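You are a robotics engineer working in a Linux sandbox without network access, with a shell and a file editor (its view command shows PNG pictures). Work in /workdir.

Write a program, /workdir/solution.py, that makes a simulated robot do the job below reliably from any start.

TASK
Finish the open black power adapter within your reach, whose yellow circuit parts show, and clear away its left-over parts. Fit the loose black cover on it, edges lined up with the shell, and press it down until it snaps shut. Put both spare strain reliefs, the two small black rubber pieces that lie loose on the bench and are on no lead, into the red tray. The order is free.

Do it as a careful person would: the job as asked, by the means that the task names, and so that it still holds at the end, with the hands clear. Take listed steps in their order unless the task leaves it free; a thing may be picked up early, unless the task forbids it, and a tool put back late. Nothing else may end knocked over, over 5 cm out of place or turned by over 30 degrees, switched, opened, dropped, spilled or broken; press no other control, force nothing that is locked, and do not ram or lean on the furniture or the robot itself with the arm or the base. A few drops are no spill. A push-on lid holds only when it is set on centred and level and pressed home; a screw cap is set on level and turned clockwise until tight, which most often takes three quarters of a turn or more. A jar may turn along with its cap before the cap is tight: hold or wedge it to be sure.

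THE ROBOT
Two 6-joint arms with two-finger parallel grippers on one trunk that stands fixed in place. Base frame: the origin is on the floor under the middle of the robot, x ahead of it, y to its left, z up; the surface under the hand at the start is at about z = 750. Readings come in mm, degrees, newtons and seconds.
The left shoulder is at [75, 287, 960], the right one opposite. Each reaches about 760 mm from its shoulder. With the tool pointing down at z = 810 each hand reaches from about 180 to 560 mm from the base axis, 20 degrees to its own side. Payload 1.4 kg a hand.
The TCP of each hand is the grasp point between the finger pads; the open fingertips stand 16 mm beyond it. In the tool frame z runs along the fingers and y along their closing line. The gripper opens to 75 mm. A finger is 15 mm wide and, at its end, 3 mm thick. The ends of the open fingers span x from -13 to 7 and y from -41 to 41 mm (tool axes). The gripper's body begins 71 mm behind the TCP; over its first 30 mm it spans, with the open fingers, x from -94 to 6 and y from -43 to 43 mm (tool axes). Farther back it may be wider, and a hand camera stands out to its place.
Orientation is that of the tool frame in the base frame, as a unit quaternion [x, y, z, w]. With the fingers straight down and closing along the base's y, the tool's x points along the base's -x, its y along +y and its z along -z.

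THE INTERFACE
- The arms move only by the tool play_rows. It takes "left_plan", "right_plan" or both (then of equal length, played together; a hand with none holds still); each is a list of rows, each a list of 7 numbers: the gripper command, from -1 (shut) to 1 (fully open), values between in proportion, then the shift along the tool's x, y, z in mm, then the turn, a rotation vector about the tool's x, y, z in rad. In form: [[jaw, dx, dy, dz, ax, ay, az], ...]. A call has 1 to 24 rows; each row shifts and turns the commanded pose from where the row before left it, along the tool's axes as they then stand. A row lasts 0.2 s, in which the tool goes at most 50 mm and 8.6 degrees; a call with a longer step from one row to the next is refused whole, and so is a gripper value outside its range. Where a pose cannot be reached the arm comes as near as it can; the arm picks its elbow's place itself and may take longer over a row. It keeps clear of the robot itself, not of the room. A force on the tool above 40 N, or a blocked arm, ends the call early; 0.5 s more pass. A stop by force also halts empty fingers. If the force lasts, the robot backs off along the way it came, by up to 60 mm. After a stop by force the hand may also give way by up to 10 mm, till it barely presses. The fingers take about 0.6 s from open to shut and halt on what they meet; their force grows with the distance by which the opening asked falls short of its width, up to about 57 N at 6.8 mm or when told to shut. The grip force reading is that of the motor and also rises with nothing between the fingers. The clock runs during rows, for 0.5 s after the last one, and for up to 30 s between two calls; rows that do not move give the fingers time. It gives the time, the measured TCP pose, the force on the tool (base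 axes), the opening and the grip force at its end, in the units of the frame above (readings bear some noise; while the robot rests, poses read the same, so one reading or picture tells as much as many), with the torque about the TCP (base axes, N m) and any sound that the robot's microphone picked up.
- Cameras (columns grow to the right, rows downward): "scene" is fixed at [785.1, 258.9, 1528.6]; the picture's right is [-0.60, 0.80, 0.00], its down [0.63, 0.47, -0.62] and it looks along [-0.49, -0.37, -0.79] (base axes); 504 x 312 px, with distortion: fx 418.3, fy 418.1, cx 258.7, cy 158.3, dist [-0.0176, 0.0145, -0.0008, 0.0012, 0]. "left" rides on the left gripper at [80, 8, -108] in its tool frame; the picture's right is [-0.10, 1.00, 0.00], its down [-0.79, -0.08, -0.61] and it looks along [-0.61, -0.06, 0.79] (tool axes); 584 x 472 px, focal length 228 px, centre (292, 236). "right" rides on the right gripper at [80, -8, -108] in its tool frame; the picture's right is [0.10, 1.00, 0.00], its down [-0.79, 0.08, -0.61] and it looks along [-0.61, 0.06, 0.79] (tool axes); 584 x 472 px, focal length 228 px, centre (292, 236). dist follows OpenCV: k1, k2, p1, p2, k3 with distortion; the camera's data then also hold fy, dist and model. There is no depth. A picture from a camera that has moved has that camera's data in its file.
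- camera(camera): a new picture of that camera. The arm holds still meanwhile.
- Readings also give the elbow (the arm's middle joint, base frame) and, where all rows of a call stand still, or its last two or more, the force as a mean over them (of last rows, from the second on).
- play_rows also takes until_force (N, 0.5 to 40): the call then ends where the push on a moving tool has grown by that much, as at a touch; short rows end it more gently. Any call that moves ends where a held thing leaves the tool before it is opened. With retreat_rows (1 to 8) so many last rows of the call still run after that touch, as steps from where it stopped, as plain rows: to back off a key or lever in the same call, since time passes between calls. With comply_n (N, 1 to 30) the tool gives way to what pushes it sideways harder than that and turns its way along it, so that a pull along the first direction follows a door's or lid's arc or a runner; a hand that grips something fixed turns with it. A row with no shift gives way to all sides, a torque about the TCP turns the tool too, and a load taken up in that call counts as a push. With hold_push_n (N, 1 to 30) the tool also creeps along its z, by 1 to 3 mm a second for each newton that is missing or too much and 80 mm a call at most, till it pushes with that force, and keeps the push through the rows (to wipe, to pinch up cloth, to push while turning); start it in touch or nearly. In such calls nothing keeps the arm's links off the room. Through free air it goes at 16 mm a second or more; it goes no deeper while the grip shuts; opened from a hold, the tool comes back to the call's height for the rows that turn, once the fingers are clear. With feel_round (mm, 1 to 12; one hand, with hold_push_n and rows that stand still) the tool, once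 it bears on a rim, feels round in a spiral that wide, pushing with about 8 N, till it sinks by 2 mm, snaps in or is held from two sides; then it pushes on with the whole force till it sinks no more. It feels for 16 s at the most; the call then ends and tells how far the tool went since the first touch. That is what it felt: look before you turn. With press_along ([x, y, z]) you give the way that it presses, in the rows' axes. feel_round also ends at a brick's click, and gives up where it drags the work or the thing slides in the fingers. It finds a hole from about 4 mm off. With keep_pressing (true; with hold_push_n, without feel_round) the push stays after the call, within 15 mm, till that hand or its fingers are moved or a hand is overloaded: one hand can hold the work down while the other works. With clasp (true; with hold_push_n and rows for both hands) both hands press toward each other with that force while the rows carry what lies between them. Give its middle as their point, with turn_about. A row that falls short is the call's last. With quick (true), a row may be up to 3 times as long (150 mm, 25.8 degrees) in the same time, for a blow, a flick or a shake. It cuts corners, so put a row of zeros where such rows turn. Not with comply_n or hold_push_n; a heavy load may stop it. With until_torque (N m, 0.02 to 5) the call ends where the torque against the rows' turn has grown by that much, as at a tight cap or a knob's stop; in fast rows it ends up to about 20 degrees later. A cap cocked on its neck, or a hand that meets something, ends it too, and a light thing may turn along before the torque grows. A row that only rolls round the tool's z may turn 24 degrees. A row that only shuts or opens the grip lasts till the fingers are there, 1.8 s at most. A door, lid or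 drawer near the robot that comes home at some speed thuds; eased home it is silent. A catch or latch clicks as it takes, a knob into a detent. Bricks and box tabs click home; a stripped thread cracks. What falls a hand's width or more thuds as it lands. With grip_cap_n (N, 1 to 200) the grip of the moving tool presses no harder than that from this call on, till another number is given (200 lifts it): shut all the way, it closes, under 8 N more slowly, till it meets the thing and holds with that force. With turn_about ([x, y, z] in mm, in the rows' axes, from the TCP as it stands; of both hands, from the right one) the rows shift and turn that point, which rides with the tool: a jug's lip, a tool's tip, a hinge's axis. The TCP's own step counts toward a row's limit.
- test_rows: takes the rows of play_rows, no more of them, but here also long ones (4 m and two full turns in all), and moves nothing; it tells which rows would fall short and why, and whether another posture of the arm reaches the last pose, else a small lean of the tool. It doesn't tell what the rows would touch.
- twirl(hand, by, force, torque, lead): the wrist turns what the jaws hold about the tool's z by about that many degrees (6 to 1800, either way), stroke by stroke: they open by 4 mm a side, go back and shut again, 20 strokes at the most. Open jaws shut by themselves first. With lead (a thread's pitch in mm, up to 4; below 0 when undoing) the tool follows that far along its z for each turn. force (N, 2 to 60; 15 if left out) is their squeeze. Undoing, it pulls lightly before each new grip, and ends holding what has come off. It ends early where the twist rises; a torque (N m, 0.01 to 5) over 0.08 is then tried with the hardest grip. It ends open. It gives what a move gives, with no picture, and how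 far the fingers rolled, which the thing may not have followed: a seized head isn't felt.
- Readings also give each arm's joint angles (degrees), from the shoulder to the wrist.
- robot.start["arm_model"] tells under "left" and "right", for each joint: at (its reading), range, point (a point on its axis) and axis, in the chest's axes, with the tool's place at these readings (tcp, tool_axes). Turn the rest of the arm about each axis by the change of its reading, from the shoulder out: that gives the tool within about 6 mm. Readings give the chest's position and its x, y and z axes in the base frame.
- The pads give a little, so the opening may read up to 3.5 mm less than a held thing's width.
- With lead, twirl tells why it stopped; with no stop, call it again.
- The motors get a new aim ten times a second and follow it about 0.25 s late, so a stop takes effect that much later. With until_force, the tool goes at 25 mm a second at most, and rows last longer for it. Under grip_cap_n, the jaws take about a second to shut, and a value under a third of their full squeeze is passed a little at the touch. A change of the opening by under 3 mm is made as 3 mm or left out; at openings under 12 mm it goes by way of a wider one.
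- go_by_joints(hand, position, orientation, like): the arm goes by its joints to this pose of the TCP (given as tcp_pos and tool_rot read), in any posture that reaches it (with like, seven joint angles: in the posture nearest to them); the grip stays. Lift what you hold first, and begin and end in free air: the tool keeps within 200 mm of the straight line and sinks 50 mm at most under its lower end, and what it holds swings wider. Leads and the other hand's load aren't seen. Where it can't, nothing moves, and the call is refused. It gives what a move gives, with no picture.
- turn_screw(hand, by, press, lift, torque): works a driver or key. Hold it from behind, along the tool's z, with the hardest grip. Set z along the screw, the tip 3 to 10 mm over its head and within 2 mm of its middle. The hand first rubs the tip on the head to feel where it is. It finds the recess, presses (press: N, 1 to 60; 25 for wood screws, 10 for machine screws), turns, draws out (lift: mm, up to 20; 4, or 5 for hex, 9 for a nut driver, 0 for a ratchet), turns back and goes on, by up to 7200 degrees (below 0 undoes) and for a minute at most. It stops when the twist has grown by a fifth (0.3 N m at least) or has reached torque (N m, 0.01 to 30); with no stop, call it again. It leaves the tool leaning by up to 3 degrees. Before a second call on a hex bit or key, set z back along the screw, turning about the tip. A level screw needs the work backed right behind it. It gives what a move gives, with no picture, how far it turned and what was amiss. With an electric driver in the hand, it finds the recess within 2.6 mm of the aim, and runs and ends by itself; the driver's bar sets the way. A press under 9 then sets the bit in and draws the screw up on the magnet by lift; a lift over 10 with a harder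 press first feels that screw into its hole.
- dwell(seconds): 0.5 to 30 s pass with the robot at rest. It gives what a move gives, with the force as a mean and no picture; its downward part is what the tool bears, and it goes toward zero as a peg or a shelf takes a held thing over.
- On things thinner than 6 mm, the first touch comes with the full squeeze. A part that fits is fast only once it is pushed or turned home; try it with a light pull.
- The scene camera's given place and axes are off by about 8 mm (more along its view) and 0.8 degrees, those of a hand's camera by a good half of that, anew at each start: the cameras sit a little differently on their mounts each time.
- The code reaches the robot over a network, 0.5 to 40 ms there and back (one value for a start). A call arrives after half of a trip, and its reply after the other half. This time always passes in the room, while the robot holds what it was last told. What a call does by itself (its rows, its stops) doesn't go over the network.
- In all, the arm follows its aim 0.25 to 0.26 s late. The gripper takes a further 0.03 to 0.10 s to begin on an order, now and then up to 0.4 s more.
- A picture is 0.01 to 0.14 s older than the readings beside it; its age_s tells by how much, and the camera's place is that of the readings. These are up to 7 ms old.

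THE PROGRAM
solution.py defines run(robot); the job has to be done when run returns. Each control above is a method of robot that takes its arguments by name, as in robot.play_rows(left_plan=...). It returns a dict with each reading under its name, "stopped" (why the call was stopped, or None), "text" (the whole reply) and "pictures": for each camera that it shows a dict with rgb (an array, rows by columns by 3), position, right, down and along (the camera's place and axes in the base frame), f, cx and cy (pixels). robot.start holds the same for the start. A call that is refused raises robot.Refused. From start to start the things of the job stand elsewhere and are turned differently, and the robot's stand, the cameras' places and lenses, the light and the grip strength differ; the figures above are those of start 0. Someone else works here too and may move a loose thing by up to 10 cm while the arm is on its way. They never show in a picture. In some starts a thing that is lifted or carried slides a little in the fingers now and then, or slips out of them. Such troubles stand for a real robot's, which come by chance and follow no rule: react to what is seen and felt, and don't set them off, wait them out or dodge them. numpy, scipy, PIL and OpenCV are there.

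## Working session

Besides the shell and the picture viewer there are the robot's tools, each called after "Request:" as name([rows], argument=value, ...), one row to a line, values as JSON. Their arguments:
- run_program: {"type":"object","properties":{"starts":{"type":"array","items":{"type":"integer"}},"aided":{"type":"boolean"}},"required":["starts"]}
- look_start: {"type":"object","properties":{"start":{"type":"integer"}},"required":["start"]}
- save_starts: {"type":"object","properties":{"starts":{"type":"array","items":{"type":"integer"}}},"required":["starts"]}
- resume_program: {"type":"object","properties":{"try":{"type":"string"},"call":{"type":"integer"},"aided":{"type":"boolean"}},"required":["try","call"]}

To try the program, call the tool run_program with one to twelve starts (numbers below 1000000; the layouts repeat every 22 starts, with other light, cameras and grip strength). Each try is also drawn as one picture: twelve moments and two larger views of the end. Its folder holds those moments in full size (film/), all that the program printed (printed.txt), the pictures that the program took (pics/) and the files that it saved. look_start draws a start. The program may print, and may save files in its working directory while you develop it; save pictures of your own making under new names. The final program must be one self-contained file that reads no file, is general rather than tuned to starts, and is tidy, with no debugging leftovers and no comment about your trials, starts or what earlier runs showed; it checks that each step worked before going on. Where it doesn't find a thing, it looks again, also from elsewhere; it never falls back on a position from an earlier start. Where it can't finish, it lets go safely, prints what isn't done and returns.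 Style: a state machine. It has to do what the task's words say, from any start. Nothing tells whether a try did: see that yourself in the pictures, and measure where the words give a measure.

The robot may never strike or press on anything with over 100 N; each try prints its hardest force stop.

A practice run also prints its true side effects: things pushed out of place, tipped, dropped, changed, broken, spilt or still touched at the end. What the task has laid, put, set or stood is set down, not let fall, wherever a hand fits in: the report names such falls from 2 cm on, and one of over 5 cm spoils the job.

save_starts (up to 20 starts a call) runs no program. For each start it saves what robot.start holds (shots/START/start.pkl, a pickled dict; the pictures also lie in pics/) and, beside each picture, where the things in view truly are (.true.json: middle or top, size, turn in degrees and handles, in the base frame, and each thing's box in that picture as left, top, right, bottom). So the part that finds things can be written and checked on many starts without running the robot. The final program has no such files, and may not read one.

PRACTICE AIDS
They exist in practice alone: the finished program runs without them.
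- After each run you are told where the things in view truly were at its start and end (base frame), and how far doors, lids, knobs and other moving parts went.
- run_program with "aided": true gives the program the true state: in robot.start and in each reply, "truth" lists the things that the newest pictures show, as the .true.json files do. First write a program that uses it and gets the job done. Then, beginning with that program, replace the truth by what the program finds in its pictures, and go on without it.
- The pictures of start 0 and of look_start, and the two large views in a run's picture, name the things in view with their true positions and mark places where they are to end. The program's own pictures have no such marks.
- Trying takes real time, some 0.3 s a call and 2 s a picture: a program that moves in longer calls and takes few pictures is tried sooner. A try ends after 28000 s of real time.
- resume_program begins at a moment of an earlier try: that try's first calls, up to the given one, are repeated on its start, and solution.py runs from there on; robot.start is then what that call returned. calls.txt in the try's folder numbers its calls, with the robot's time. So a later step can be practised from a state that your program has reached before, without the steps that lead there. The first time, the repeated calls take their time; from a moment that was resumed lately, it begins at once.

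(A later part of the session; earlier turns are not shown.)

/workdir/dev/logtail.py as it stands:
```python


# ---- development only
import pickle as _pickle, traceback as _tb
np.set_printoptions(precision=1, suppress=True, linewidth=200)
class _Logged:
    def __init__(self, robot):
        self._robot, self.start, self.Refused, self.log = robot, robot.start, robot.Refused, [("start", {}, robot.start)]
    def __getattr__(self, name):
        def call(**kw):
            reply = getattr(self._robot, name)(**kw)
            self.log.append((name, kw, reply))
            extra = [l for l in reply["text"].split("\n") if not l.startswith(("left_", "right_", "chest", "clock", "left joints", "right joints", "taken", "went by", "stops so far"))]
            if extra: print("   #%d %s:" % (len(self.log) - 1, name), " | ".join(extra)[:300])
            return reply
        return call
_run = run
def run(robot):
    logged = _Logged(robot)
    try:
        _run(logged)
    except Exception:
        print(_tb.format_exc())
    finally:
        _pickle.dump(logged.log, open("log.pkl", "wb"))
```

```bash
cd /workdir; ls; ls dev src; wc -l src/*.py; cat dev/build.sh; cat dev/trace.py
```

```text
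__pycache__
dev
pics
runs
shots
solution.py
src
src_081
src_094
start0
view
dev:
A.pkl
D.pkl
__pycache__
an1.py
an2.py
an3.py
an4.py
an5.py
an6.py
an7.py
an8.py
build.sh
cal1.pkl
cal1.py
cal2.pkl
cal2.py
cal3.py
cal4.pkl
cal4.py
cmdtrack.py
e1.py
e2.py
e3.py
e4.py
e5.py
e82.py
e83.py
e84.py
e85.py
ed.py
kin.py
lead.py
lead2.py
lib0.py
logtail.py
main.py
mont.py
off.py
plot.py
q.sh
queue.txt
rect.py
rel.py
res.py
show.py
src_old1
src_old2
src_old3
starts.pkl
t1.py
t10.py
t100.py
t11.py
t12.py
t13.py
t14.py
t15.py
t16.py
t17.py
t18.py
t19.py
t2.py
t20.py
t21.py
t22.py
t23.py
t24.py
t25.py
t26.py
t27.py
t28.py
t29.py
t3.py
t30.py
t31.py
t32.py
t33.py
t34.py
t35.py
t36.py
t37.py
t38.py
t39.py
t4.py
t40.py
t41.py
t42.py
t43.py
t44.py
t45.py
t46.py
t47.py
t48.py
t49.py
t5.py
t50.py
t51.py
t52.py
t53.py
t54.py
t55.py
t56.py
t57.py
t58.py
t59.py
t6.py
t60.py
t61.py
t62.py
t63.py
t64.py
t65.py
t66.py
t67.py
t68.py
t69.py
t7.py
t70.py
t71.py
t72.py
t73.py
t74.py
t75.py
t76.py
t77.py
t8.py
t80.py
t81.py
t82.py
t83.py
t84.py
t85.py
t86.py
t87.py
t88.py
t89.py
t9.py
t90.py
t91.py
t92.py
t93.py
t94.py
t95.py
t96.py
t97.py
t98.py
t99.py
tail.py
tr.sh
trace.py
v13.pkl
v14.pkl
vis.py
x1.py
x10.py
x11.py
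x12.py
x13.py
x14.py
x15.py
x16.py
x17.py
x18.py
x19.py
x2.py
x20.py
x21.py
x22.py
x23.py
x24.py
x25.py
x3.py
x4.py
x5.py
x6.py
x7.py
x8.py
x9.py
xh.py
xlib.py
xp.py
xq.py
xs.py

src:
a_base.py
b_vision.py
c_arm.py
d_things.py
e_reliefs.py
f_job.py
  179 src/a_base.py
  370 src/b_vision.py
  332 src/c_arm.py
  180 src/d_things.py
  180 src/e_reliefs.py
  583 src/f_job.py
 1824 total
#!/bin/bash
# build.sh [tail file]
cd /workdir
cat src/[a-h]_*.py > dev/main.py
if [ -n "$1" ]; then cat dev/main.py dev/$1 dev/logtail.py > solution.py; else cp dev/main.py solution.py; fi
python3 -m py_compile solution.py && wc -l solution.py

# ---- development only
import os as _os
def P(p): return np.r_[p[:3,3], Rotation.from_matrix(p[:3,:3]).as_rotvec(degrees=True)]
def F(p): return '(%.1f %.1f %.1f y%.1f)' % (*p[:3,3], yaw_of(p)) if p is not None else None
def _truth(job):
    for n,k,r in job.robot.log[::-1]:
        if r.get('truth'): return r['truth']
    return []
def _wire(job):
    T=_truth(job); a=[u for u in T if u['name']=='closed power adapter']
    for t in T:
        if t['name']=='output wire' and a:
            return np.int32(apply(inv(flat(*a[0]['centre'][:2], 756, a[0]['yaw'] + 90)), t['corners']).round()).tolist()
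_last={}
def _wrap(cls,name,show):
    f=getattr(cls,name)
    def g(self,*a,**k):
        r=f(self,*a,**k); t=show(self,r,*a)
        if t: print(t)
        return r
    g.__name__=name; setattr(cls,name,g)
def _state(name):
    f=getattr(Job,name)
    def g(self):
        print('== %s #%d' % (name,len(self.robot.log)-1))
        _pickle.dump((name,{k:v for k,v in vars(self).items() if k not in('robot','left','right','views','ground','working')}|{'_w':self.working.side},[{k:v for k,v in vars(a).items() if k!='robot'} for a in self.arms]),open('state%d.pkl'%(len(self.robot.log)-1),'wb'))
        return f(self)
    g.__name__=name; setattr(Job,name,g)
for _n in 'find_adapter approach_shell gauge_height tuck_wire slide_cover grip_cover line_up_cover check_seat seat_cover lay_cover_aside square_cover press_cover check_cover check_tray find_relief grip_relief place_relief drag_cover hand_over'.split():
    if hasattr(Job,_n): _state(_n)
_VIEWS=[]
def _keep(self,v):
    v.tool,v.opening,v.side,v.call=self.pose,self.opening,self.side,len(self.robot.log)-1
    d={k:x for k,x in vars(v).items() if k not in('warmth','lightness')}; d['rgb']=np.float16(v.rgb); _VIEWS.append(d); _last['view']=d
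    return None if v.placed else '  unplaced #%d'%v.call
_wrap(Arm,'look',_keep)
_wrap(Arm,'calibrate',lambda s,r,v:'  mount %s %s'%(s.calibrated,between(s.nominal_mount,s.mount)[:3]))
_wrap(Arm,'gauge',lambda s,r:'  gauge %s %.1f'%(r,s.overrating))
_wrap(Arm,'creep',lambda s,r,p,*a:None if r else '  creep failed %s F%.1f'%(between(s.pose,p),s.force[2]))
_wrap(Arm,'feel_down',lambda s,r,*a:'  feel %s tip z %.1f'%(r,apply(s.pose,[6,0,16])[2]))
_wrap(Arm,'set_opening',lambda s,r,w:'  grip %.1f'%s.opening if w==0 and s.opening>1 else None)
def _shell(s,r,v,*a):
    _last['view']['shell']=s.shell; _last['view']['wire']=_wire(s)
    if not r: return '  no shell #%d'%v.call
    if s.left.pose[2,3]<BOARD_Z+70 and not s.left.holding: return '  shell %s tip %s wire %.2f %s'%(F(s.shell),apply(inv(s.shell)@s.left.pose,[6,-37.5,16]),wire_contrast(v,s.shell),(_wire(s) or ['?'])[0::3])
_wrap(Job,'see_shell',_shell)
_wrap(Job,'see_cover',lambda s,r,v:None if r else '  no cover #%d'%v.call)
def _on(s,r,v):
    _last['view']['shell']=s.shell
    if r: _last['view']['held']=inv(s.left.pose)@s.cover
    return '  #%d on shell %s truth %s'%(v.call,P(inv(s.shell)@s.cover) if r else None,true_rel(s))
_wrap(Job,'see_cover_on_shell',_on)
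_wrap(Job,'see_leaning_cover',lambda s,r,v:r and '  #%d leaning %s truth %s'%(v.call,P(inv(s.shell)@s.cover),true_rel(s)))
_wrap(Job,'follow_cover',lambda s,r,v:'  #%d follow %s %s truth %s'%(v.call,r,P(inv(s.shell)@s.cover),true_rel(s)))
def _held(s,r,v):
    _last['view']['shell']=s.shell; _last['view']['held']=s.held
    return '  #%d below %s rel %s shell %s'%(v.call,r,P(inv(s.shell)@s.left.pose@s.held),F(s.shell))
_wrap(Job,'see_shell_below',_held)
def _held2(s,r,v):
    _last['view']['shell']=s.shell; _last['view']['held']=s.held
    return None if r else '  #%d held not seen'%v.call
_wrap(Job,'see_held_cover',_held2)
def true_rel(job):
    T={t['name']:t for t in _truth(job)}; a=T.get('closed power adapter'); k=T.get('adapter cover')
    if not (a and k): return None
    return '%s yaw %d tilt %d | adapter %s %d %d'%(apply(inv(flat(*a['centre'][:2],765.5,a['yaw']+90)),k['centre']),k['yaw']-a['yaw'],k['tilt'],a['centre'][:2],a['yaw'],a['tilt'])
def _after(s,r):
    s.robot.camera(camera='left'); return '  after %s'%true_rel(s)

_wrap(Job,'grip_cover',lambda s,r:'  seeming %s'%P(s.shell))
def _tray(s,r,v):
    if 'view' in _last and getattr(v,'call',0): _last['view']['tray']=s.tray
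    return None if r else '  no tray'
_wrap(Job,'see_tray',_tray)
_wrap(Job,'look_at_relief',lambda s,r,*a:'  relief %s %s %s'%(r,F(s.relief),s.working.side))
_wrap(Job,'follow_relief',lambda s,r,v,reach:(_last['view'].update(relief=s.relief,pose=v.pose),None)[1] or ('  #%d bottom %s clear %.1f in hand %s'%(v.call,r,s.working.clearance,apply(inv(flat(*apply(s.working.pose,[6,0,16]),yaw_of(s.working.pose)+180)),s.relief[:3,3])[:2]) if reach==6 else None))
_pg=plan_grip
def plan_grip(*a):
    g=_pg(*a); print('  plan',g[0] is not None and 'lean %d open %d skew %d'%(tilt_of(g[0]),g[1],wrapped(g[2]-yaw_of(a[2])))); return g
_fr=fit_relief
def fit_relief(view,spot,reach=None):
    r=_fr(view,spot,reach or 5)
    if reach: print('  refit %s c%d s%.2f'%(F(r[0]),r[1],r[2]))
    return r
_ri=reliefs_in
def reliefs_in(view,tray):
    r=_ri(view,tray); print('  tray %s has %s'%(F(tray),np.int32(r).tolist())); return r
_run0=run
import builtins as _b
_out=open('trace.txt','w')
def print(*a):
    _b.print(*a,file=_out,flush=True)
    if str(a[0]).startswith(('Not done','Traceback','calls')): _b.print(*a)
def run(robot):
    try: _run0(robot)
    finally:
        _pickle.dump(_VIEWS,open('views.pkl','wb')); print('calls',len(robot.log),'pictures',len(_VIEWS))
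```

```bash
cd /workdir; cat src/f_job.py
```

```text
# ------------------------------------------------------- the state machine

class Job:
    """Each state is a method that does one step, checks it and returns the state that follows."""

    MOST_VISITS = 40
    # Attempt by attempt, in the shell: how high the finger brushes the wire in, where the cover is let go
    # and where along it the fingers squeeze.
    WIRE_HEIGHTS = (20.5, 19.5, 21.5, 22.5)
    SEAT_OFFSETS = ((0.2, 0.2), (0, 0.1), (0.6, 0.4), (-0.6, -0.2))
    SQUEEZE_SPOTS = (-3, 35, -25, 35, -3, 35)
    ADAPTER_SPOTS = [(-110, 0), (-40, 120), (-40, -70), (-20, 40), (-20, 210), (-20, -160), (-110, 140), (50, 60)]
    SEARCH_SPOTS = [(-60, -130), (-60, 0), (-60, -260), (-60, 110), (-150, -60), (40, -60), (40, -200), (-150, 70),
                    (40, 70), (-150, -190), (30, -330), (130, -230), (130, 60), (-20, -190), (-20, -70), (-20, 40)]
    LEFT_SEARCH_SPOTS = [(-110, 60), (-110, 190), (0, 170), (-20, 250)]

    def __init__(self, robot):
        self.robot = robot
        self.left, self.right = Arm(robot, "left"), Arm(robot, "right")
        self.working = self.left      # the other arm is parked
        pictures = robot.start["pictures"]
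        self.bench = find_bench(View(pictures["scene"], white_balance(pictures["scene"])),
                                [arm.view_of(pictures[arm.side]) for arm in self.arms])
        for arm in self.arms:
            arm.use_bench(self.bench)
        self.views = {arm: [arm.place(arm.view_of(pictures[arm.side]))] for arm in self.arms}
        self.shell = self.shell_place = self.cover = self.cover_place = self.held = self.lean = None
        self.wire_attempts = self.seatings = self.squeezes = self.slides = self.presses = 0
        self.gauged = self.brushed = self.wire_in = self.snapped = self.popped = self.shut = False
        self.tray = self.relief = self.ground = None
        self.reliefs_lifted = self.searches = 0
        self.sighted, self.grips, self.in_tray = [], [], []

    @property
    def arms(self):
        return self.left, self.right

    def run(self):
        for state in (self.get_ready, self.find_adapter, self.withdraw, self.check_tray, self.withdraw):
            visits = Counter()
            try:
                while state is not None and visits[state] < self.MOST_VISITS:
                    visits[state] += 1
                    state = state()
            except self.robot.Refused as refusal:
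                print(f"The robot refused a call in {state.__name__}: {refusal}")
        if not self.shut:
            print("Not done: the adapter's cover is not snapped shut.")
        if len(self.in_tray) < 2:
            print(f"Not done: {len(self.in_tray)} of the 2 spare strain reliefs lie in the tray.")

    def get_ready(self):
        for arm in self.arms:
            arm.park()
            arm.anchor()

    def withdraw(self):
        """Set down whatever a hand still holds, and take both hands away."""
        for arm in self.arms:
            if arm.holding:
                arm.feel_down(raised(arm.pose, -120))
                arm.set_opening(arm.opening + 12)
            arm.park()

    def look_at(self, arm, spot, distance):
        """A view of a spot, or None where the arm cannot get one. The first views also calibrate the camera."""
        if arm is not self.working:
            self.working.park()
            self.working = arm
        if not arm.travel(arm.vantage([*spot[:2], BOARD_Z], distance)):
            return None
        view = arm.look()
        if not arm.calibrated and arm.opening > FULL_OPENING - 1:
            self.views[arm].append(view)
            if len(self.views[arm]) > 3:
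                arm.calibrate(self.views[arm])
        return view

    def scene(self):
        return scene_view(self.robot.camera(camera="scene")["pictures"]["scene"], self.bench)

    # Keeping track of the shell and the cover

    def see_shell(self, view):
        """Bring the open shell's pose up to date; tells whether the view shows it."""
        fits = [(None, 0.0) if self.shell is None else fit_shell(view, self.shell, [2, 4, 1], [1.5, 4, 1])]
        if fits[0][1] < 0.55:
            shell, support = find_shell(view, self.bench)
            fits.append((shell, support - 0.15 * (self.shell is not None)))      # it has seldom moved far
        shell, support = max(fits, key=lambda fit: fit[1])
        seen = view.placed and support > 0.45 and lies_open(view, shell)
        if seen:
            self.shell = shell
        return seen

    def see_cover(self, view):
        """Bring the pose of the cover on the bench up to date; tells whether the view shows it."""
        fits = [(None, 0.0)]
        if self.cover is not None:
            fits.append(fit_shape(view, COVER, self.cover, [5, 5, 1, 0.5, 0.5, 3], [3, 5, 0, 0, 0, 2]))
        if fits[-1][1] < 0.65:
            fits += find_cases(view, self.bench, COVER, self.shell)
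        cover, support = max(fits, key=lambda fit: fit[1])
        if view.placed and support > 0.55:
            yaw = yaw_of(self.shell) + wrapped(yaw_of(cover) - yaw_of(self.shell), 180)
            self.cover = flat(*cover[:2, 3], ground_under(cover), yaw)
        return view.placed and support > 0.55

    def see_cover_on_shell(self, view):
        """Fit the cover where it lies on the shell; tells whether it is there."""
        shell, support = fit_covered_shell(view, self.shell)
        if view.placed and support > 0.5:
            self.shell = shell
        cover, support = fit_cover_on(view, self.shell)
        self.cover = cover if view.placed and support > 0.54 else None
        if self.cover is not None and self.cover_lies(20.3, 2.5):      # that low, the lip keeps it in line
            self.shell = flat(*cover[:2, 3], self.shell[2, 3], yaw_of(cover))
        return self.cover is not None

    def see_leaning_cover(self, view):
        """Look for a cover that has fallen with one long side on the shell; tells whether it shows."""
        cover, support = find_leaning_cover(view, self.shell)
        if view.placed and support > 0.62:
            self.cover = cover
        return view.placed and support > 0.62

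    def follow_cover(self, view):
        """Bring the pose of a cover that leans on the shell up to date; tells whether the view shows it."""
        self.cover, support = fit_shape(view, COVER, self.cover, [3, 3, 3, 3, 3, 2], [3, 4, 2, 2, 2, 2])
        return view.placed and support > 0.45

    def see_covered_shell(self, view):
        """Find the shell under its cover, turned about as it last was; tells whether the view shows it."""
        yaw = yaw_of(self.shell)
        for case, support in find_cases(view, self.bench, CLOSED_ADAPTER)[:1]:
            if support > max([0.5] + [fit[1] for fit in find_cases(view, self.bench, COVER)]):
                self.shell = flat(*case[:2, 3], ground_under(case), yaw + wrapped(yaw_of(case) - yaw, 180))
                return self.see_cover_on_shell(view)
        return False

    def see_held_cover(self, view):
        """Look whether the cover has slid in the hand; tells whether it shows there."""
        cover = self.left.pose @ self.held
        support = fit_shape(view, COVER, cover, np.full(6, 0.01))[1]
        slid, more = max((fit_shape(view, COVER, cover, [2, 1, 2, 0.5, 3, 0.5], coarse)
                          for coarse in (None, [4, 0.5, 4, 0, 6, 0])), key=lambda fit: fit[1])
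        if more > support + 0.25:
            self.held = inv(self.left.pose) @ slid
        return max(support, more) > 0.45

    def see_shell_below(self, view):
        """Bring the shell's pose up to date from the end that the held cover leaves in sight; tells if it shows."""
        hidden = view.silhouette(apply(self.left.pose @ self.held, COVER), 2)
        shell, support = fit_shell(view, self.shell, [1, 4, 2], [0, 4, 0], hidden)
        if abs(yaw_of(shell) - yaw_of(self.shell)) < 1.2:      # too little of it shows to trust a slight turn
            shell, support = fit_shell(view, self.shell, [0.3, 4, 0], [0, 4, 0], hidden)
        seen = view.placed and support > 0.5 and rim_offset(view, shell) is not None
        if seen:
            self.shell = ranged(view, shell, hidden)
        return seen

    def cover_lies(self, highest, steepest, farthest=5.8):
        """Whether the cover lies on the shell no higher, no more aslant and no farther off its middle than that."""
        miss = between(np.eye(4), inv(self.shell) @ self.cover)
        return np.all(abs(miss) < [farthest, farthest, highest, steepest, steepest, 3])

    # The adapter

    def find_adapter(self):
        """Find the adapter, open or covered, and the loose cover."""
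        arm = self.left
        arm.set_opening(FULL_OPENING)
        self.cover, found = None, False
        for spot in ([] if self.shell is None else [self.shell[:2, 3]]) + self.ADAPTER_SPOTS:
            view = self.look_at(arm, spot, 130)
            if view is None:
                continue
            if self.held is not None and self.see_leaning_cover(view):
                return self.grip_cover
            found = self.see_shell(view) or found
            if found:
                self.see_cover(view)
            elif self.held is not None and (self.see_cover_on_shell(view) or self.see_covered_shell(view)):
                return self.check_cover
            if found and arm.calibrated and self.cover is not None:
                return self.grip_cover if self.wire_in else self.approach_shell
        return self.find_adapter

    def beside_wire(self, x, y, z):
        """The open hand's pose with one fingertip at this spot of the shell, on the side of the output wire."""
        return tip_at(self.shell @ flat(x + self.lean / 4, y, z, 0), self.lean, FULL_OPENING / 2)

    def approach_shell(self):
        """Bring the open hand over the end of the shell where the lead comes out."""
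        arm = self.left
        self.lean = arm.lean_for([self.shell @ flat(-43, 6, 20, 0)], range(6, 40, 3))
        arm.set_opening(FULL_OPENING, grip_cap_n=200)
        if self.lean is None or not (arm.travel(self.beside_wire(-45, -33, 75)) and self.see_shell(arm.look())):
            return self.find_adapter
        return self.tuck_wire if self.gauged else self.gauge_height

    def gauge_height(self):
        """The bench's edges give heights a little wrongly: touch it astride the shell to learn by how much."""
        arm = self.left
        if not (arm.move(self.beside_wire(-38, -37, 42)) and self.see_shell(arm.look())):
            return self.find_adapter
        arm.move(self.beside_wire(-38, -37, 10), 8)
        self.gauged = arm.feel_down(self.beside_wire(-38, -37, -10)) and arm.gauge()
        arm.rise(40, 10)
        return self.tuck_wire

    def tuck_wire(self):
        """The output wire bulges over the shell's side, where the cover would pinch it: brush it in with a finger."""
        arm, height = self.left, self.WIRE_HEIGHTS[self.wire_attempts % len(self.WIRE_HEIGHTS)]
        view = arm.move(self.beside_wire(-45, -31, 42), 10) and arm.look()
        if not (view and self.see_shell(view)):
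            return self.find_adapter
        self.wire_in = self.brushed and wire_contrast(view, self.shell) < 0.5
        if self.wire_in:
            return self.grip_cover
        self.wire_attempts += 1
        arm.move(self.beside_wire(-45, -31, height + 7), 8)
        for z in (height + 3, height, height):
            arm.creep(self.beside_wire(-45, -31, z), [1.5, 1, 0.5 if z == height else 1.5], 1.2)
            if not self.see_shell(arm.look()):
                return self.find_adapter
        arm.set_opening(48)
        arm.set_opening(FULL_OPENING)
        self.brushed = True
        return self.tuck_wire

    def grip_cover(self):
        """Take the cover by its long sides, from the bench or from where it lies askew on the shell."""
        arm, on_shell = self.left, self.cover[2, 3] > BOARD_Z + 5
        leaning = abs(angles_of(self.cover)[2]) > LEANING
        if not on_shell:
            if crowded(self.cover, self.shell):
                return self.drag_cover
            self.cover_place = self.cover

        def as_gripped():
            """Shutting fingers level a cover that lies only a little aslant."""
            yaw, _, roll = angles_of(self.cover)
            return flat(*self.cover[:3, 3], yaw) @ frame(turn([roll * leaning, 0, 0]), 0)

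        def over_cover(z):
            return tip_at(as_gripped() @ flat(-7, 0, (9 if leaning else 4.5) + z, 0), lean)

        lean = arm.lean_for([raised(as_gripped() if leaning else self.shell, 30)], range(19, 41, 3))
        if lean is not None and arm.bend(tip_at(raised(self.cover_place, 60), lean)) < arm.LEAST_BEND + 7:
            lean = arm.lean_for([raised(self.cover_place, 5)], range(lean, 41, 3))
        if lean is None:
            return self.find_adapter
        see = self.follow_cover if leaning else self.see_cover_on_shell if on_shell else self.see_cover
        arm.set_opening(FULL_OPENING)
        for go, z in ((arm.travel, 55), (arm.move, 25), (arm.move, 25)):
            if not (go(over_cover(z)) and see(arm.look())):
                return self.find_adapter
            if abs(between(arm.pose, over_cover(25))).max() < 5:
                break
        arm.move(over_cover(7), 8)
        arm.creep(over_cover(0), [2, 1, 1.2], 1.2)
        if arm.pose[2, 3] < over_cover(4)[2, 3]:
            arm.set_opening(0, grip_cap_n=40)
        if abs(arm.opening - CASE_WIDTH) > 4:
            arm.set_opening(FULL_OPENING)
            return self.find_adapter
        if on_shell:
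            self.held = inv(over_cover(0)) @ as_gripped() @ frame(turn([0, angles_of(self.cover)[1], 0]), 0)
            return self.lay_cover_aside
        cover, _ = fit_shape(arm.look(), COVER, self.cover, [5, 5, 5, 0.5, 1, 3], [2, 3, 1, 0, 0, 1])
        self.held, self.shell_place = inv(arm.pose) @ cover, self.shell
        # Whatever height and pitch the flat cover seems to have, the shell will seem to have too.
        seeming = between(np.eye(4), inv(self.cover) @ cover) * [0, 0, 1, 0, 1, 0]
        self.shell = flat(*self.shell[:2, 3], ground_under(self.shell), yaw_of(self.shell)) @ nudged(np.eye(4), seeming)
        return self.line_up_cover

    def drag_cover(self):
        """Where the shell leaves the fingers no room, draw the cover away from it by its top."""
        arm = self.left
        top = flat(*self.cover[:2, 3], BOARD_Z + COVER_HEIGHT, 0)
        lean = arm.lean_for([raised(top, 40)], range(9, 41, 3))
        apart = self.cover[1, 3] - self.shell[1, 3]
        arm.set_opening(20)
        if lean and arm.travel(tip_at(raised(top, 40), lean)) and arm.feel_down(tip_at(raised(top, -12), lean)):
            arm.drag([0, np.copysign(110, apart) - apart])
        arm.rise(35)
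        return self.find_adapter

    def carry_cover(self, place):
        """Bring the cover over a place, clear of the circuit parts; tells whether it is still in the hand."""
        arm = self.left
        height = (arm.pose @ self.held)[2, 3] - BOARD_Z
        if 5 < height < PARTS_HEIGHT:
            arm.creep(raised(arm.pose, 38 - height), [0.7, 0.7, 2])
        cover = arm.pose @ self.held
        arm.rise(BOARD_Z + 45 + tilt_of(cover) / 2 - cover[2, 3], 10)
        if arm.holding:
            arm.move(raised(place, 45) @ inv(self.held), 15)
        return arm.holding

    def over_seat(self, height):
        return self.shell @ flat(*self.SEAT_OFFSETS[self.seatings % len(self.SEAT_OFFSETS)], height, 0)

    def line_up_cover(self):
        """Hold the cover level and lined up, a little above the circuit parts."""
        arm = self.left
        self.carry_cover(self.shell)
        misses = 0
        for _ in range(12):
            if not arm.holding:
                return self.find_adapter
            view = arm.look()
            if not (self.see_held_cover(view) and self.see_shell_below(view)):
                misses += 1
            elif np.all(abs(between(self.over_seat(38), arm.pose @ self.held)) < [1.2, 0.5, 3, 1, 1, 0.6]):
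                return self.seat_cover
            if misses > 2:
                break
            arm.creep(self.over_seat(38 + misses) @ inv(self.held), [0.8, 0.3, 2], 0.6)
        return self.lay_cover_aside

    def seat_cover(self):
        """Lower the cover to just over the shell's lip, and let it settle there."""
        arm = self.left
        for leeway in (1, 1, 1.2, 1.4, 1.8, 2.5):
            arm.creep(self.over_seat(26.5) @ inv(self.held), [0.5, 0.4, 1.2], 0.7)
            if not arm.holding:
                return self.find_adapter
            seen = self.see_shell_below(arm.look())
            miss = abs(between(self.over_seat(26.5), arm.pose @ self.held))
            if (seen or leeway > 2) and np.all(miss < leeway * np.array([0.6, 0.55, 1.7, 1.2, 1.2, 0.6])):
                arm.set_opening(70)
                arm.rise(35, 10)
                self.shell = self.shell_place = flat(*self.shell[:2, 3], ground_under(self.shell) - 1, yaw_of(self.shell))
                self.seatings += 1
                self.squeezes = self.slides = self.presses = 0
                self.popped = False
                return self.check_cover
            if miss.max() > 3:
                break
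        return self.line_up_cover

    def lay_cover_aside(self):
        """Put the cover back where it lay."""
        arm = self.left
        if self.carry_cover(self.cover_place):
            arm.move(raised(self.cover_place, 10) @ inv(self.held), 10)
            arm.feel_down(raised(self.cover_place, -4) @ inv(self.held))
        arm.set_opening(FULL_OPENING)
        self.wire_in = False
        return self.find_adapter

    def square_cover(self):
        """Squeeze cover and shell together by their long sides, so that the cover's edge drops over the lip."""
        arm = self.left
        spot = flat(*apply(self.shell, [self.SQUEEZE_SPOTS[self.squeezes], 0, 7.5]), yaw_of(self.shell_place))
        self.squeezes += 1
        lean = arm.lean_for([raised(spot, 23)], range(10, 41, 3))
        arm.set_opening(FULL_OPENING)
        if lean and arm.move(tip_at(raised(spot, 17), lean), 8) and arm.creep(tip_at(spot, lean), [3, 1.2, 1.5], 1):
            arm.set_opening(0, grip_cap_n=40)
            drift = self.shell[0, 3] - self.shell_place[0, 3]
            if drift > 4:      # pushing on the cover has moved the adapter, and its lead pulls
                arm.creep(tip_at(spot @ flat(-min(drift, 12), 0, 1, 0), lean), [2, 3, 1.5], 1.2)
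                self.shell = self.shell @ flat(-min(drift, 12), 0, 0, 0)
            arm.set_opening(FULL_OPENING)
        arm.rise(50, 10)
        if not self.see_cover_on_shell(arm.look()):
            return self.find_adapter
        if self.presses < 2 and self.cover_lies(20 + 0.3 * self.seatings, 2.2 + 0.2 * self.seatings):
            return self.press_cover
        along, _, _, roll, pitch, _ = between(np.eye(4), inv(self.shell) @ self.cover)
        if self.squeezes == len(self.SQUEEZE_SPOTS) or along > 5.8 or along > 2 and pitch > 1.8:
            return self.grip_cover      # from too far on, it cannot slide back
        caught = pitch < -2.2 and abs(roll) < 4      # by its near end, so that a push cannot take it too far
        return self.slide_cover if self.slides < 2 and (caught or self.squeezes == 3) else self.square_cover

    def slide_cover(self):
        """Push the cover on by its end with both fingers, so that it drops into its seat."""
        arm = self.left
        end = flat(*self.cover[:2, 3], self.shell[2, 3], yaw_of(self.shell_place)) @ flat(-CASE_LENGTH / 2, 0, 32, 0)
        lean = arm.lean_for([end], range(24, 41, 3))
        if lean is None:
            return self.find_adapter
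        touching = end @ flat(0.22 * lean - 15.5, 0, 0, 0)      # the fingers' slanted front stands that far ahead
        arm.set_opening(30)
        arm.move(tip_at(touching @ flat(-9, 0, 18, 0), lean))
        arm.move(tip_at(touching @ flat(-9, 0, 0, 0), lean), 8)
        for x in (-2, 2, 5):
            arm.creep(tip_at(touching @ flat(x, 0, 0, 0), lean), [1.5, 3, 3], 1.5)
        arm.move(tip_at(touching @ flat(-3, 0, 0, 0), lean), 8)
        arm.move(tip_at(touching @ flat(-3, 0, 25, 0), lean), 10)
        arm.set_opening(FULL_OPENING)
        arm.move(tip_at(end @ flat(45, 0, 30, 0), lean))
        self.slides += 1
        return self.check_cover

    def press_cover(self):
        """Press on the cover's middle with the shut fingers until it snaps."""
        arm = self.left
        middle = flat(*self.cover[:3, 3], yaw_of(self.cover)) @ flat(4, 0, COVER_HEIGHT, 0)
        lean = arm.lean_for([middle], range(9, 41, 3))
        if lean is None:
            return self.find_adapter
        self.presses += 1
        arm.set_opening(0, grip_cap_n=20)
        arm.move(tip_at(raised(middle, 18), lean))
        arm.creep(tip_at(raised(middle, 8), lean), [1.5, 1.5, 2.5], 2)
        arm.sounds.clear()
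        if arm.feel_down(tip_at(raised(middle, -12), lean)):
            touch = arm.joints
            for force in (10, 20, 25, 29):
                if not arm.push(force, touch) or "snap" in arm.sounds:
                    break
            arm.push(0, touch)
        arm.rise(35)
        arm.set_opening(FULL_OPENING)
        self.snapped = arm.sounds[-1:] == ["snap"]
        self.popped = "pop" in arm.sounds
        return self.check_cover

    def check_cover(self):
        """Look how the cover lies on the shell: shut, fit to be pressed, or so that it has to come off again."""
        if not self.see_cover_on_shell(self.left.look()):
            return self.find_adapter
        self.shut = self.snapped and self.cover_lies(21, 2.5)
        if self.snapped:
            return None if self.shut else self.find_adapter
        # A cover that springs open again has pinched the wire.
        fit = not self.popped and self.squeezes < len(self.SQUEEZE_SPOTS) and self.cover_lies(27, 10, 10)
        return self.square_cover if fit else self.grip_cover

    # The strain reliefs

    def see_tray(self, view):
        """Bring the tray's pose up to date; tells whether the view shows it."""
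        tray, support = find_tray(view, self.bench)
        if support > 0.8:
            self.tray = tray
        return support > 0.8

    def look_at_tray(self):
        """A view that shows the tray from close by, or None."""
        for spot in (None, None, (150, -130), (150, 20), (150, -260)):
            if spot is None and self.tray is None:
                continue
            view = self.look_at(self.right, self.tray[:2, 3] if spot is None else spot, 140)
            if view is not None and self.see_tray(view):
                return view
            self.see_tray(self.scene())
        return None

    def check_tray(self):
        """Count the reliefs in the tray."""
        self.right.set_opening(FULL_OPENING)
        if self.tray is None:
            self.see_tray(self.scene())
        view = self.look_at_tray()
        if view is None:
            return self.check_tray
        self.in_tray = reliefs_in(view, self.tray)
        return None if min(len(self.in_tray), self.reliefs_lifted) >= 2 else self.find_relief

    def find_relief(self):
        """Search the bench for a loose relief, first where one has been sighted."""
        dismissed = []
        for arm in self.arms:
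            arm.set_opening(FULL_OPENING)
        for arm, spots in ((self.right, self.SEARCH_SPOTS), (self.left, self.LEFT_SEARCH_SPOTS)):
            for spot in spots:
                while self.sighted and self.right.calibrated:
                    self.relief = self.sighted.pop(0)
                    if self.look_at_relief():
                        return self.grip_relief
                    dismissed.append(self.relief)
                self.sighted += [relief for relief in self.loose_reliefs(self.look_at(arm, spot, 140))
                                 if not any_near(self.sighted + dismissed, relief, 25)]
        self.searches += 1
        return self.check_tray if self.searches < 3 else None

    def loose_reliefs(self, view):
        """The reliefs that a view shows. The parts in an adapter that is still open would pass for some."""
        if view is None or not view.placed:
            return []
        self.ground = Ground(view, self.searches)
        unfinished = [] if self.shut or self.shell is None else [self.shell]
        return [relief for relief in self.ground.reliefs() if not any_near(unfinished, relief, 80)]

    def yaws_tried(self):
        return [yaw for relief, yaw in self.grips if any_near([relief], self.relief, 25)]

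    def picker(self):
        """The right arm, which reaches the tray, unless the relief is far nearer the left. Failing, they take turns."""
        left, right = (norm(arm.way_to(self.relief[:2, 3])) for arm in self.arms)
        swapped = len(self.yaws_tried()) // 3 % 2 == 1 and max(left, right) < 600
        return self.left if (right > max(505, left + 40)) != swapped else self.right

    def look_at_relief(self):
        """Find the sighted relief again with the arm that is to take it; tells whether it is there."""
        for aside, distance in ((0, 110), (45, 125)):
            view = self.look_at(self.picker(), self.relief[:2, 3] - [np.copysign(aside, self.relief[0, 3]), 0], distance)
            near = [relief for relief in self.loose_reliefs(view) if any_near([self.relief], relief, 35)]
            if near:
                self.relief = min(near, key=lambda relief: norm(relief[:2, 3] - self.relief[:2, 3]))
                return True
        return False

    def follow_relief(self, view, reach):
        """Bring the relief's place up to date from close by; tells whether it is there, or behind the tray's rim."""
        if np.sum(redness(view.rgb) * view.silhouette(apply(self.relief, RELIEF))) > 30:
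            return True
        relief, contrast, support = fit_relief(view, self.relief[:3, 3], reach)
        if contrast > 22 and support > 0.35:
            self.relief = flat(*relief[:2, 3], self.relief[2, 3], yaw_of(self.relief))
        return contrast > 22 and support > 0.35

    def grip_relief(self):
        """Pinch the relief with the fingertips down on the bench."""
        arm, tried = self.working, self.yaws_tried()
        pose, opening, yaw = plan_grip(arm, self.ground, self.relief, tried)
        self.grips.append((self.relief, yaw))
        if pose is None:
            return self.find_relief
        offset = pose[:3, 3] - self.relief[:3, 3]

        def over_relief(z):
            return frame(pose[:3, :3], self.relief[:3, 3] + offset + [0, 0, z])

        arm.set_opening(opening)
        for go, z, reach in ((arm.travel, 60, 14), (arm.move, 22, 5)):
            if not (go(over_relief(z)) and (self.follow_relief(arm.look(), reach) or len(tried) > 1)):
                return self.find_relief
        for leeway in (2.5, 3.5, np.inf):
            arm.creep(over_relief(12), [1, 1, 2.5], 1.5)
            arm.feel_down(over_relief(-4))
            view = arm.look()
            if abs(arm.clearance) < 4:      # the touch tells the height better than the picture does
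                view.pose = raised(view.pose, -arm.clearance)
            if not self.follow_relief(view, 6) or norm(between(arm.pose, over_relief(0))[:2]) < leeway:
                break
            arm.rise(10, 8)
        arm.set_opening(0, grip_cap_n=20)
        if arm.holding:
            arm.rise(25, 8)
        if arm.holding:
            self.reliefs_lifted += arm is self.right
            return self.place_relief if arm is self.right else self.hand_over
        arm.set_opening(opening)
        self.sighted.insert(0, self.relief)
        return self.find_relief

    def hand_over(self):
        """The left arm cannot reach into the tray: it sets the relief down where the right one can take it."""
        arm = self.left
        view = self.look_at(arm, (-90, -110), 140)
        place = plan_handover(arm, Ground(view)) if view is not None and view.placed else None
        if not arm.holding:
            return self.find_relief
        if place is None or not arm.travel(tip_at(raised(place, 60), 0)):
            return self.hand_over
        arm.set_down(tip_at(raised(place, -3), 0))
        self.sighted.insert(0, place)
        return self.find_relief

    def place_relief(self):
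        """Set the relief down on the tray's floor."""
        arm = self.right
        view = self.look_at_tray()
        pose = None if view is None else plan_release(arm, self.tray, reliefs_in(view, self.tray))
        if not arm.holding:
            return self.check_tray
        if pose is None or not arm.travel(raised(pose, 75)) or not self.see_tray(arm.look()):
            return self.place_relief
        pose = plan_release(arm, self.tray, reliefs_in(view, self.tray))
        arm.move(raised(pose, 70))
        arm.set_down(pose)
        return self.check_tray


def run(robot):
    Job(robot).run()
```

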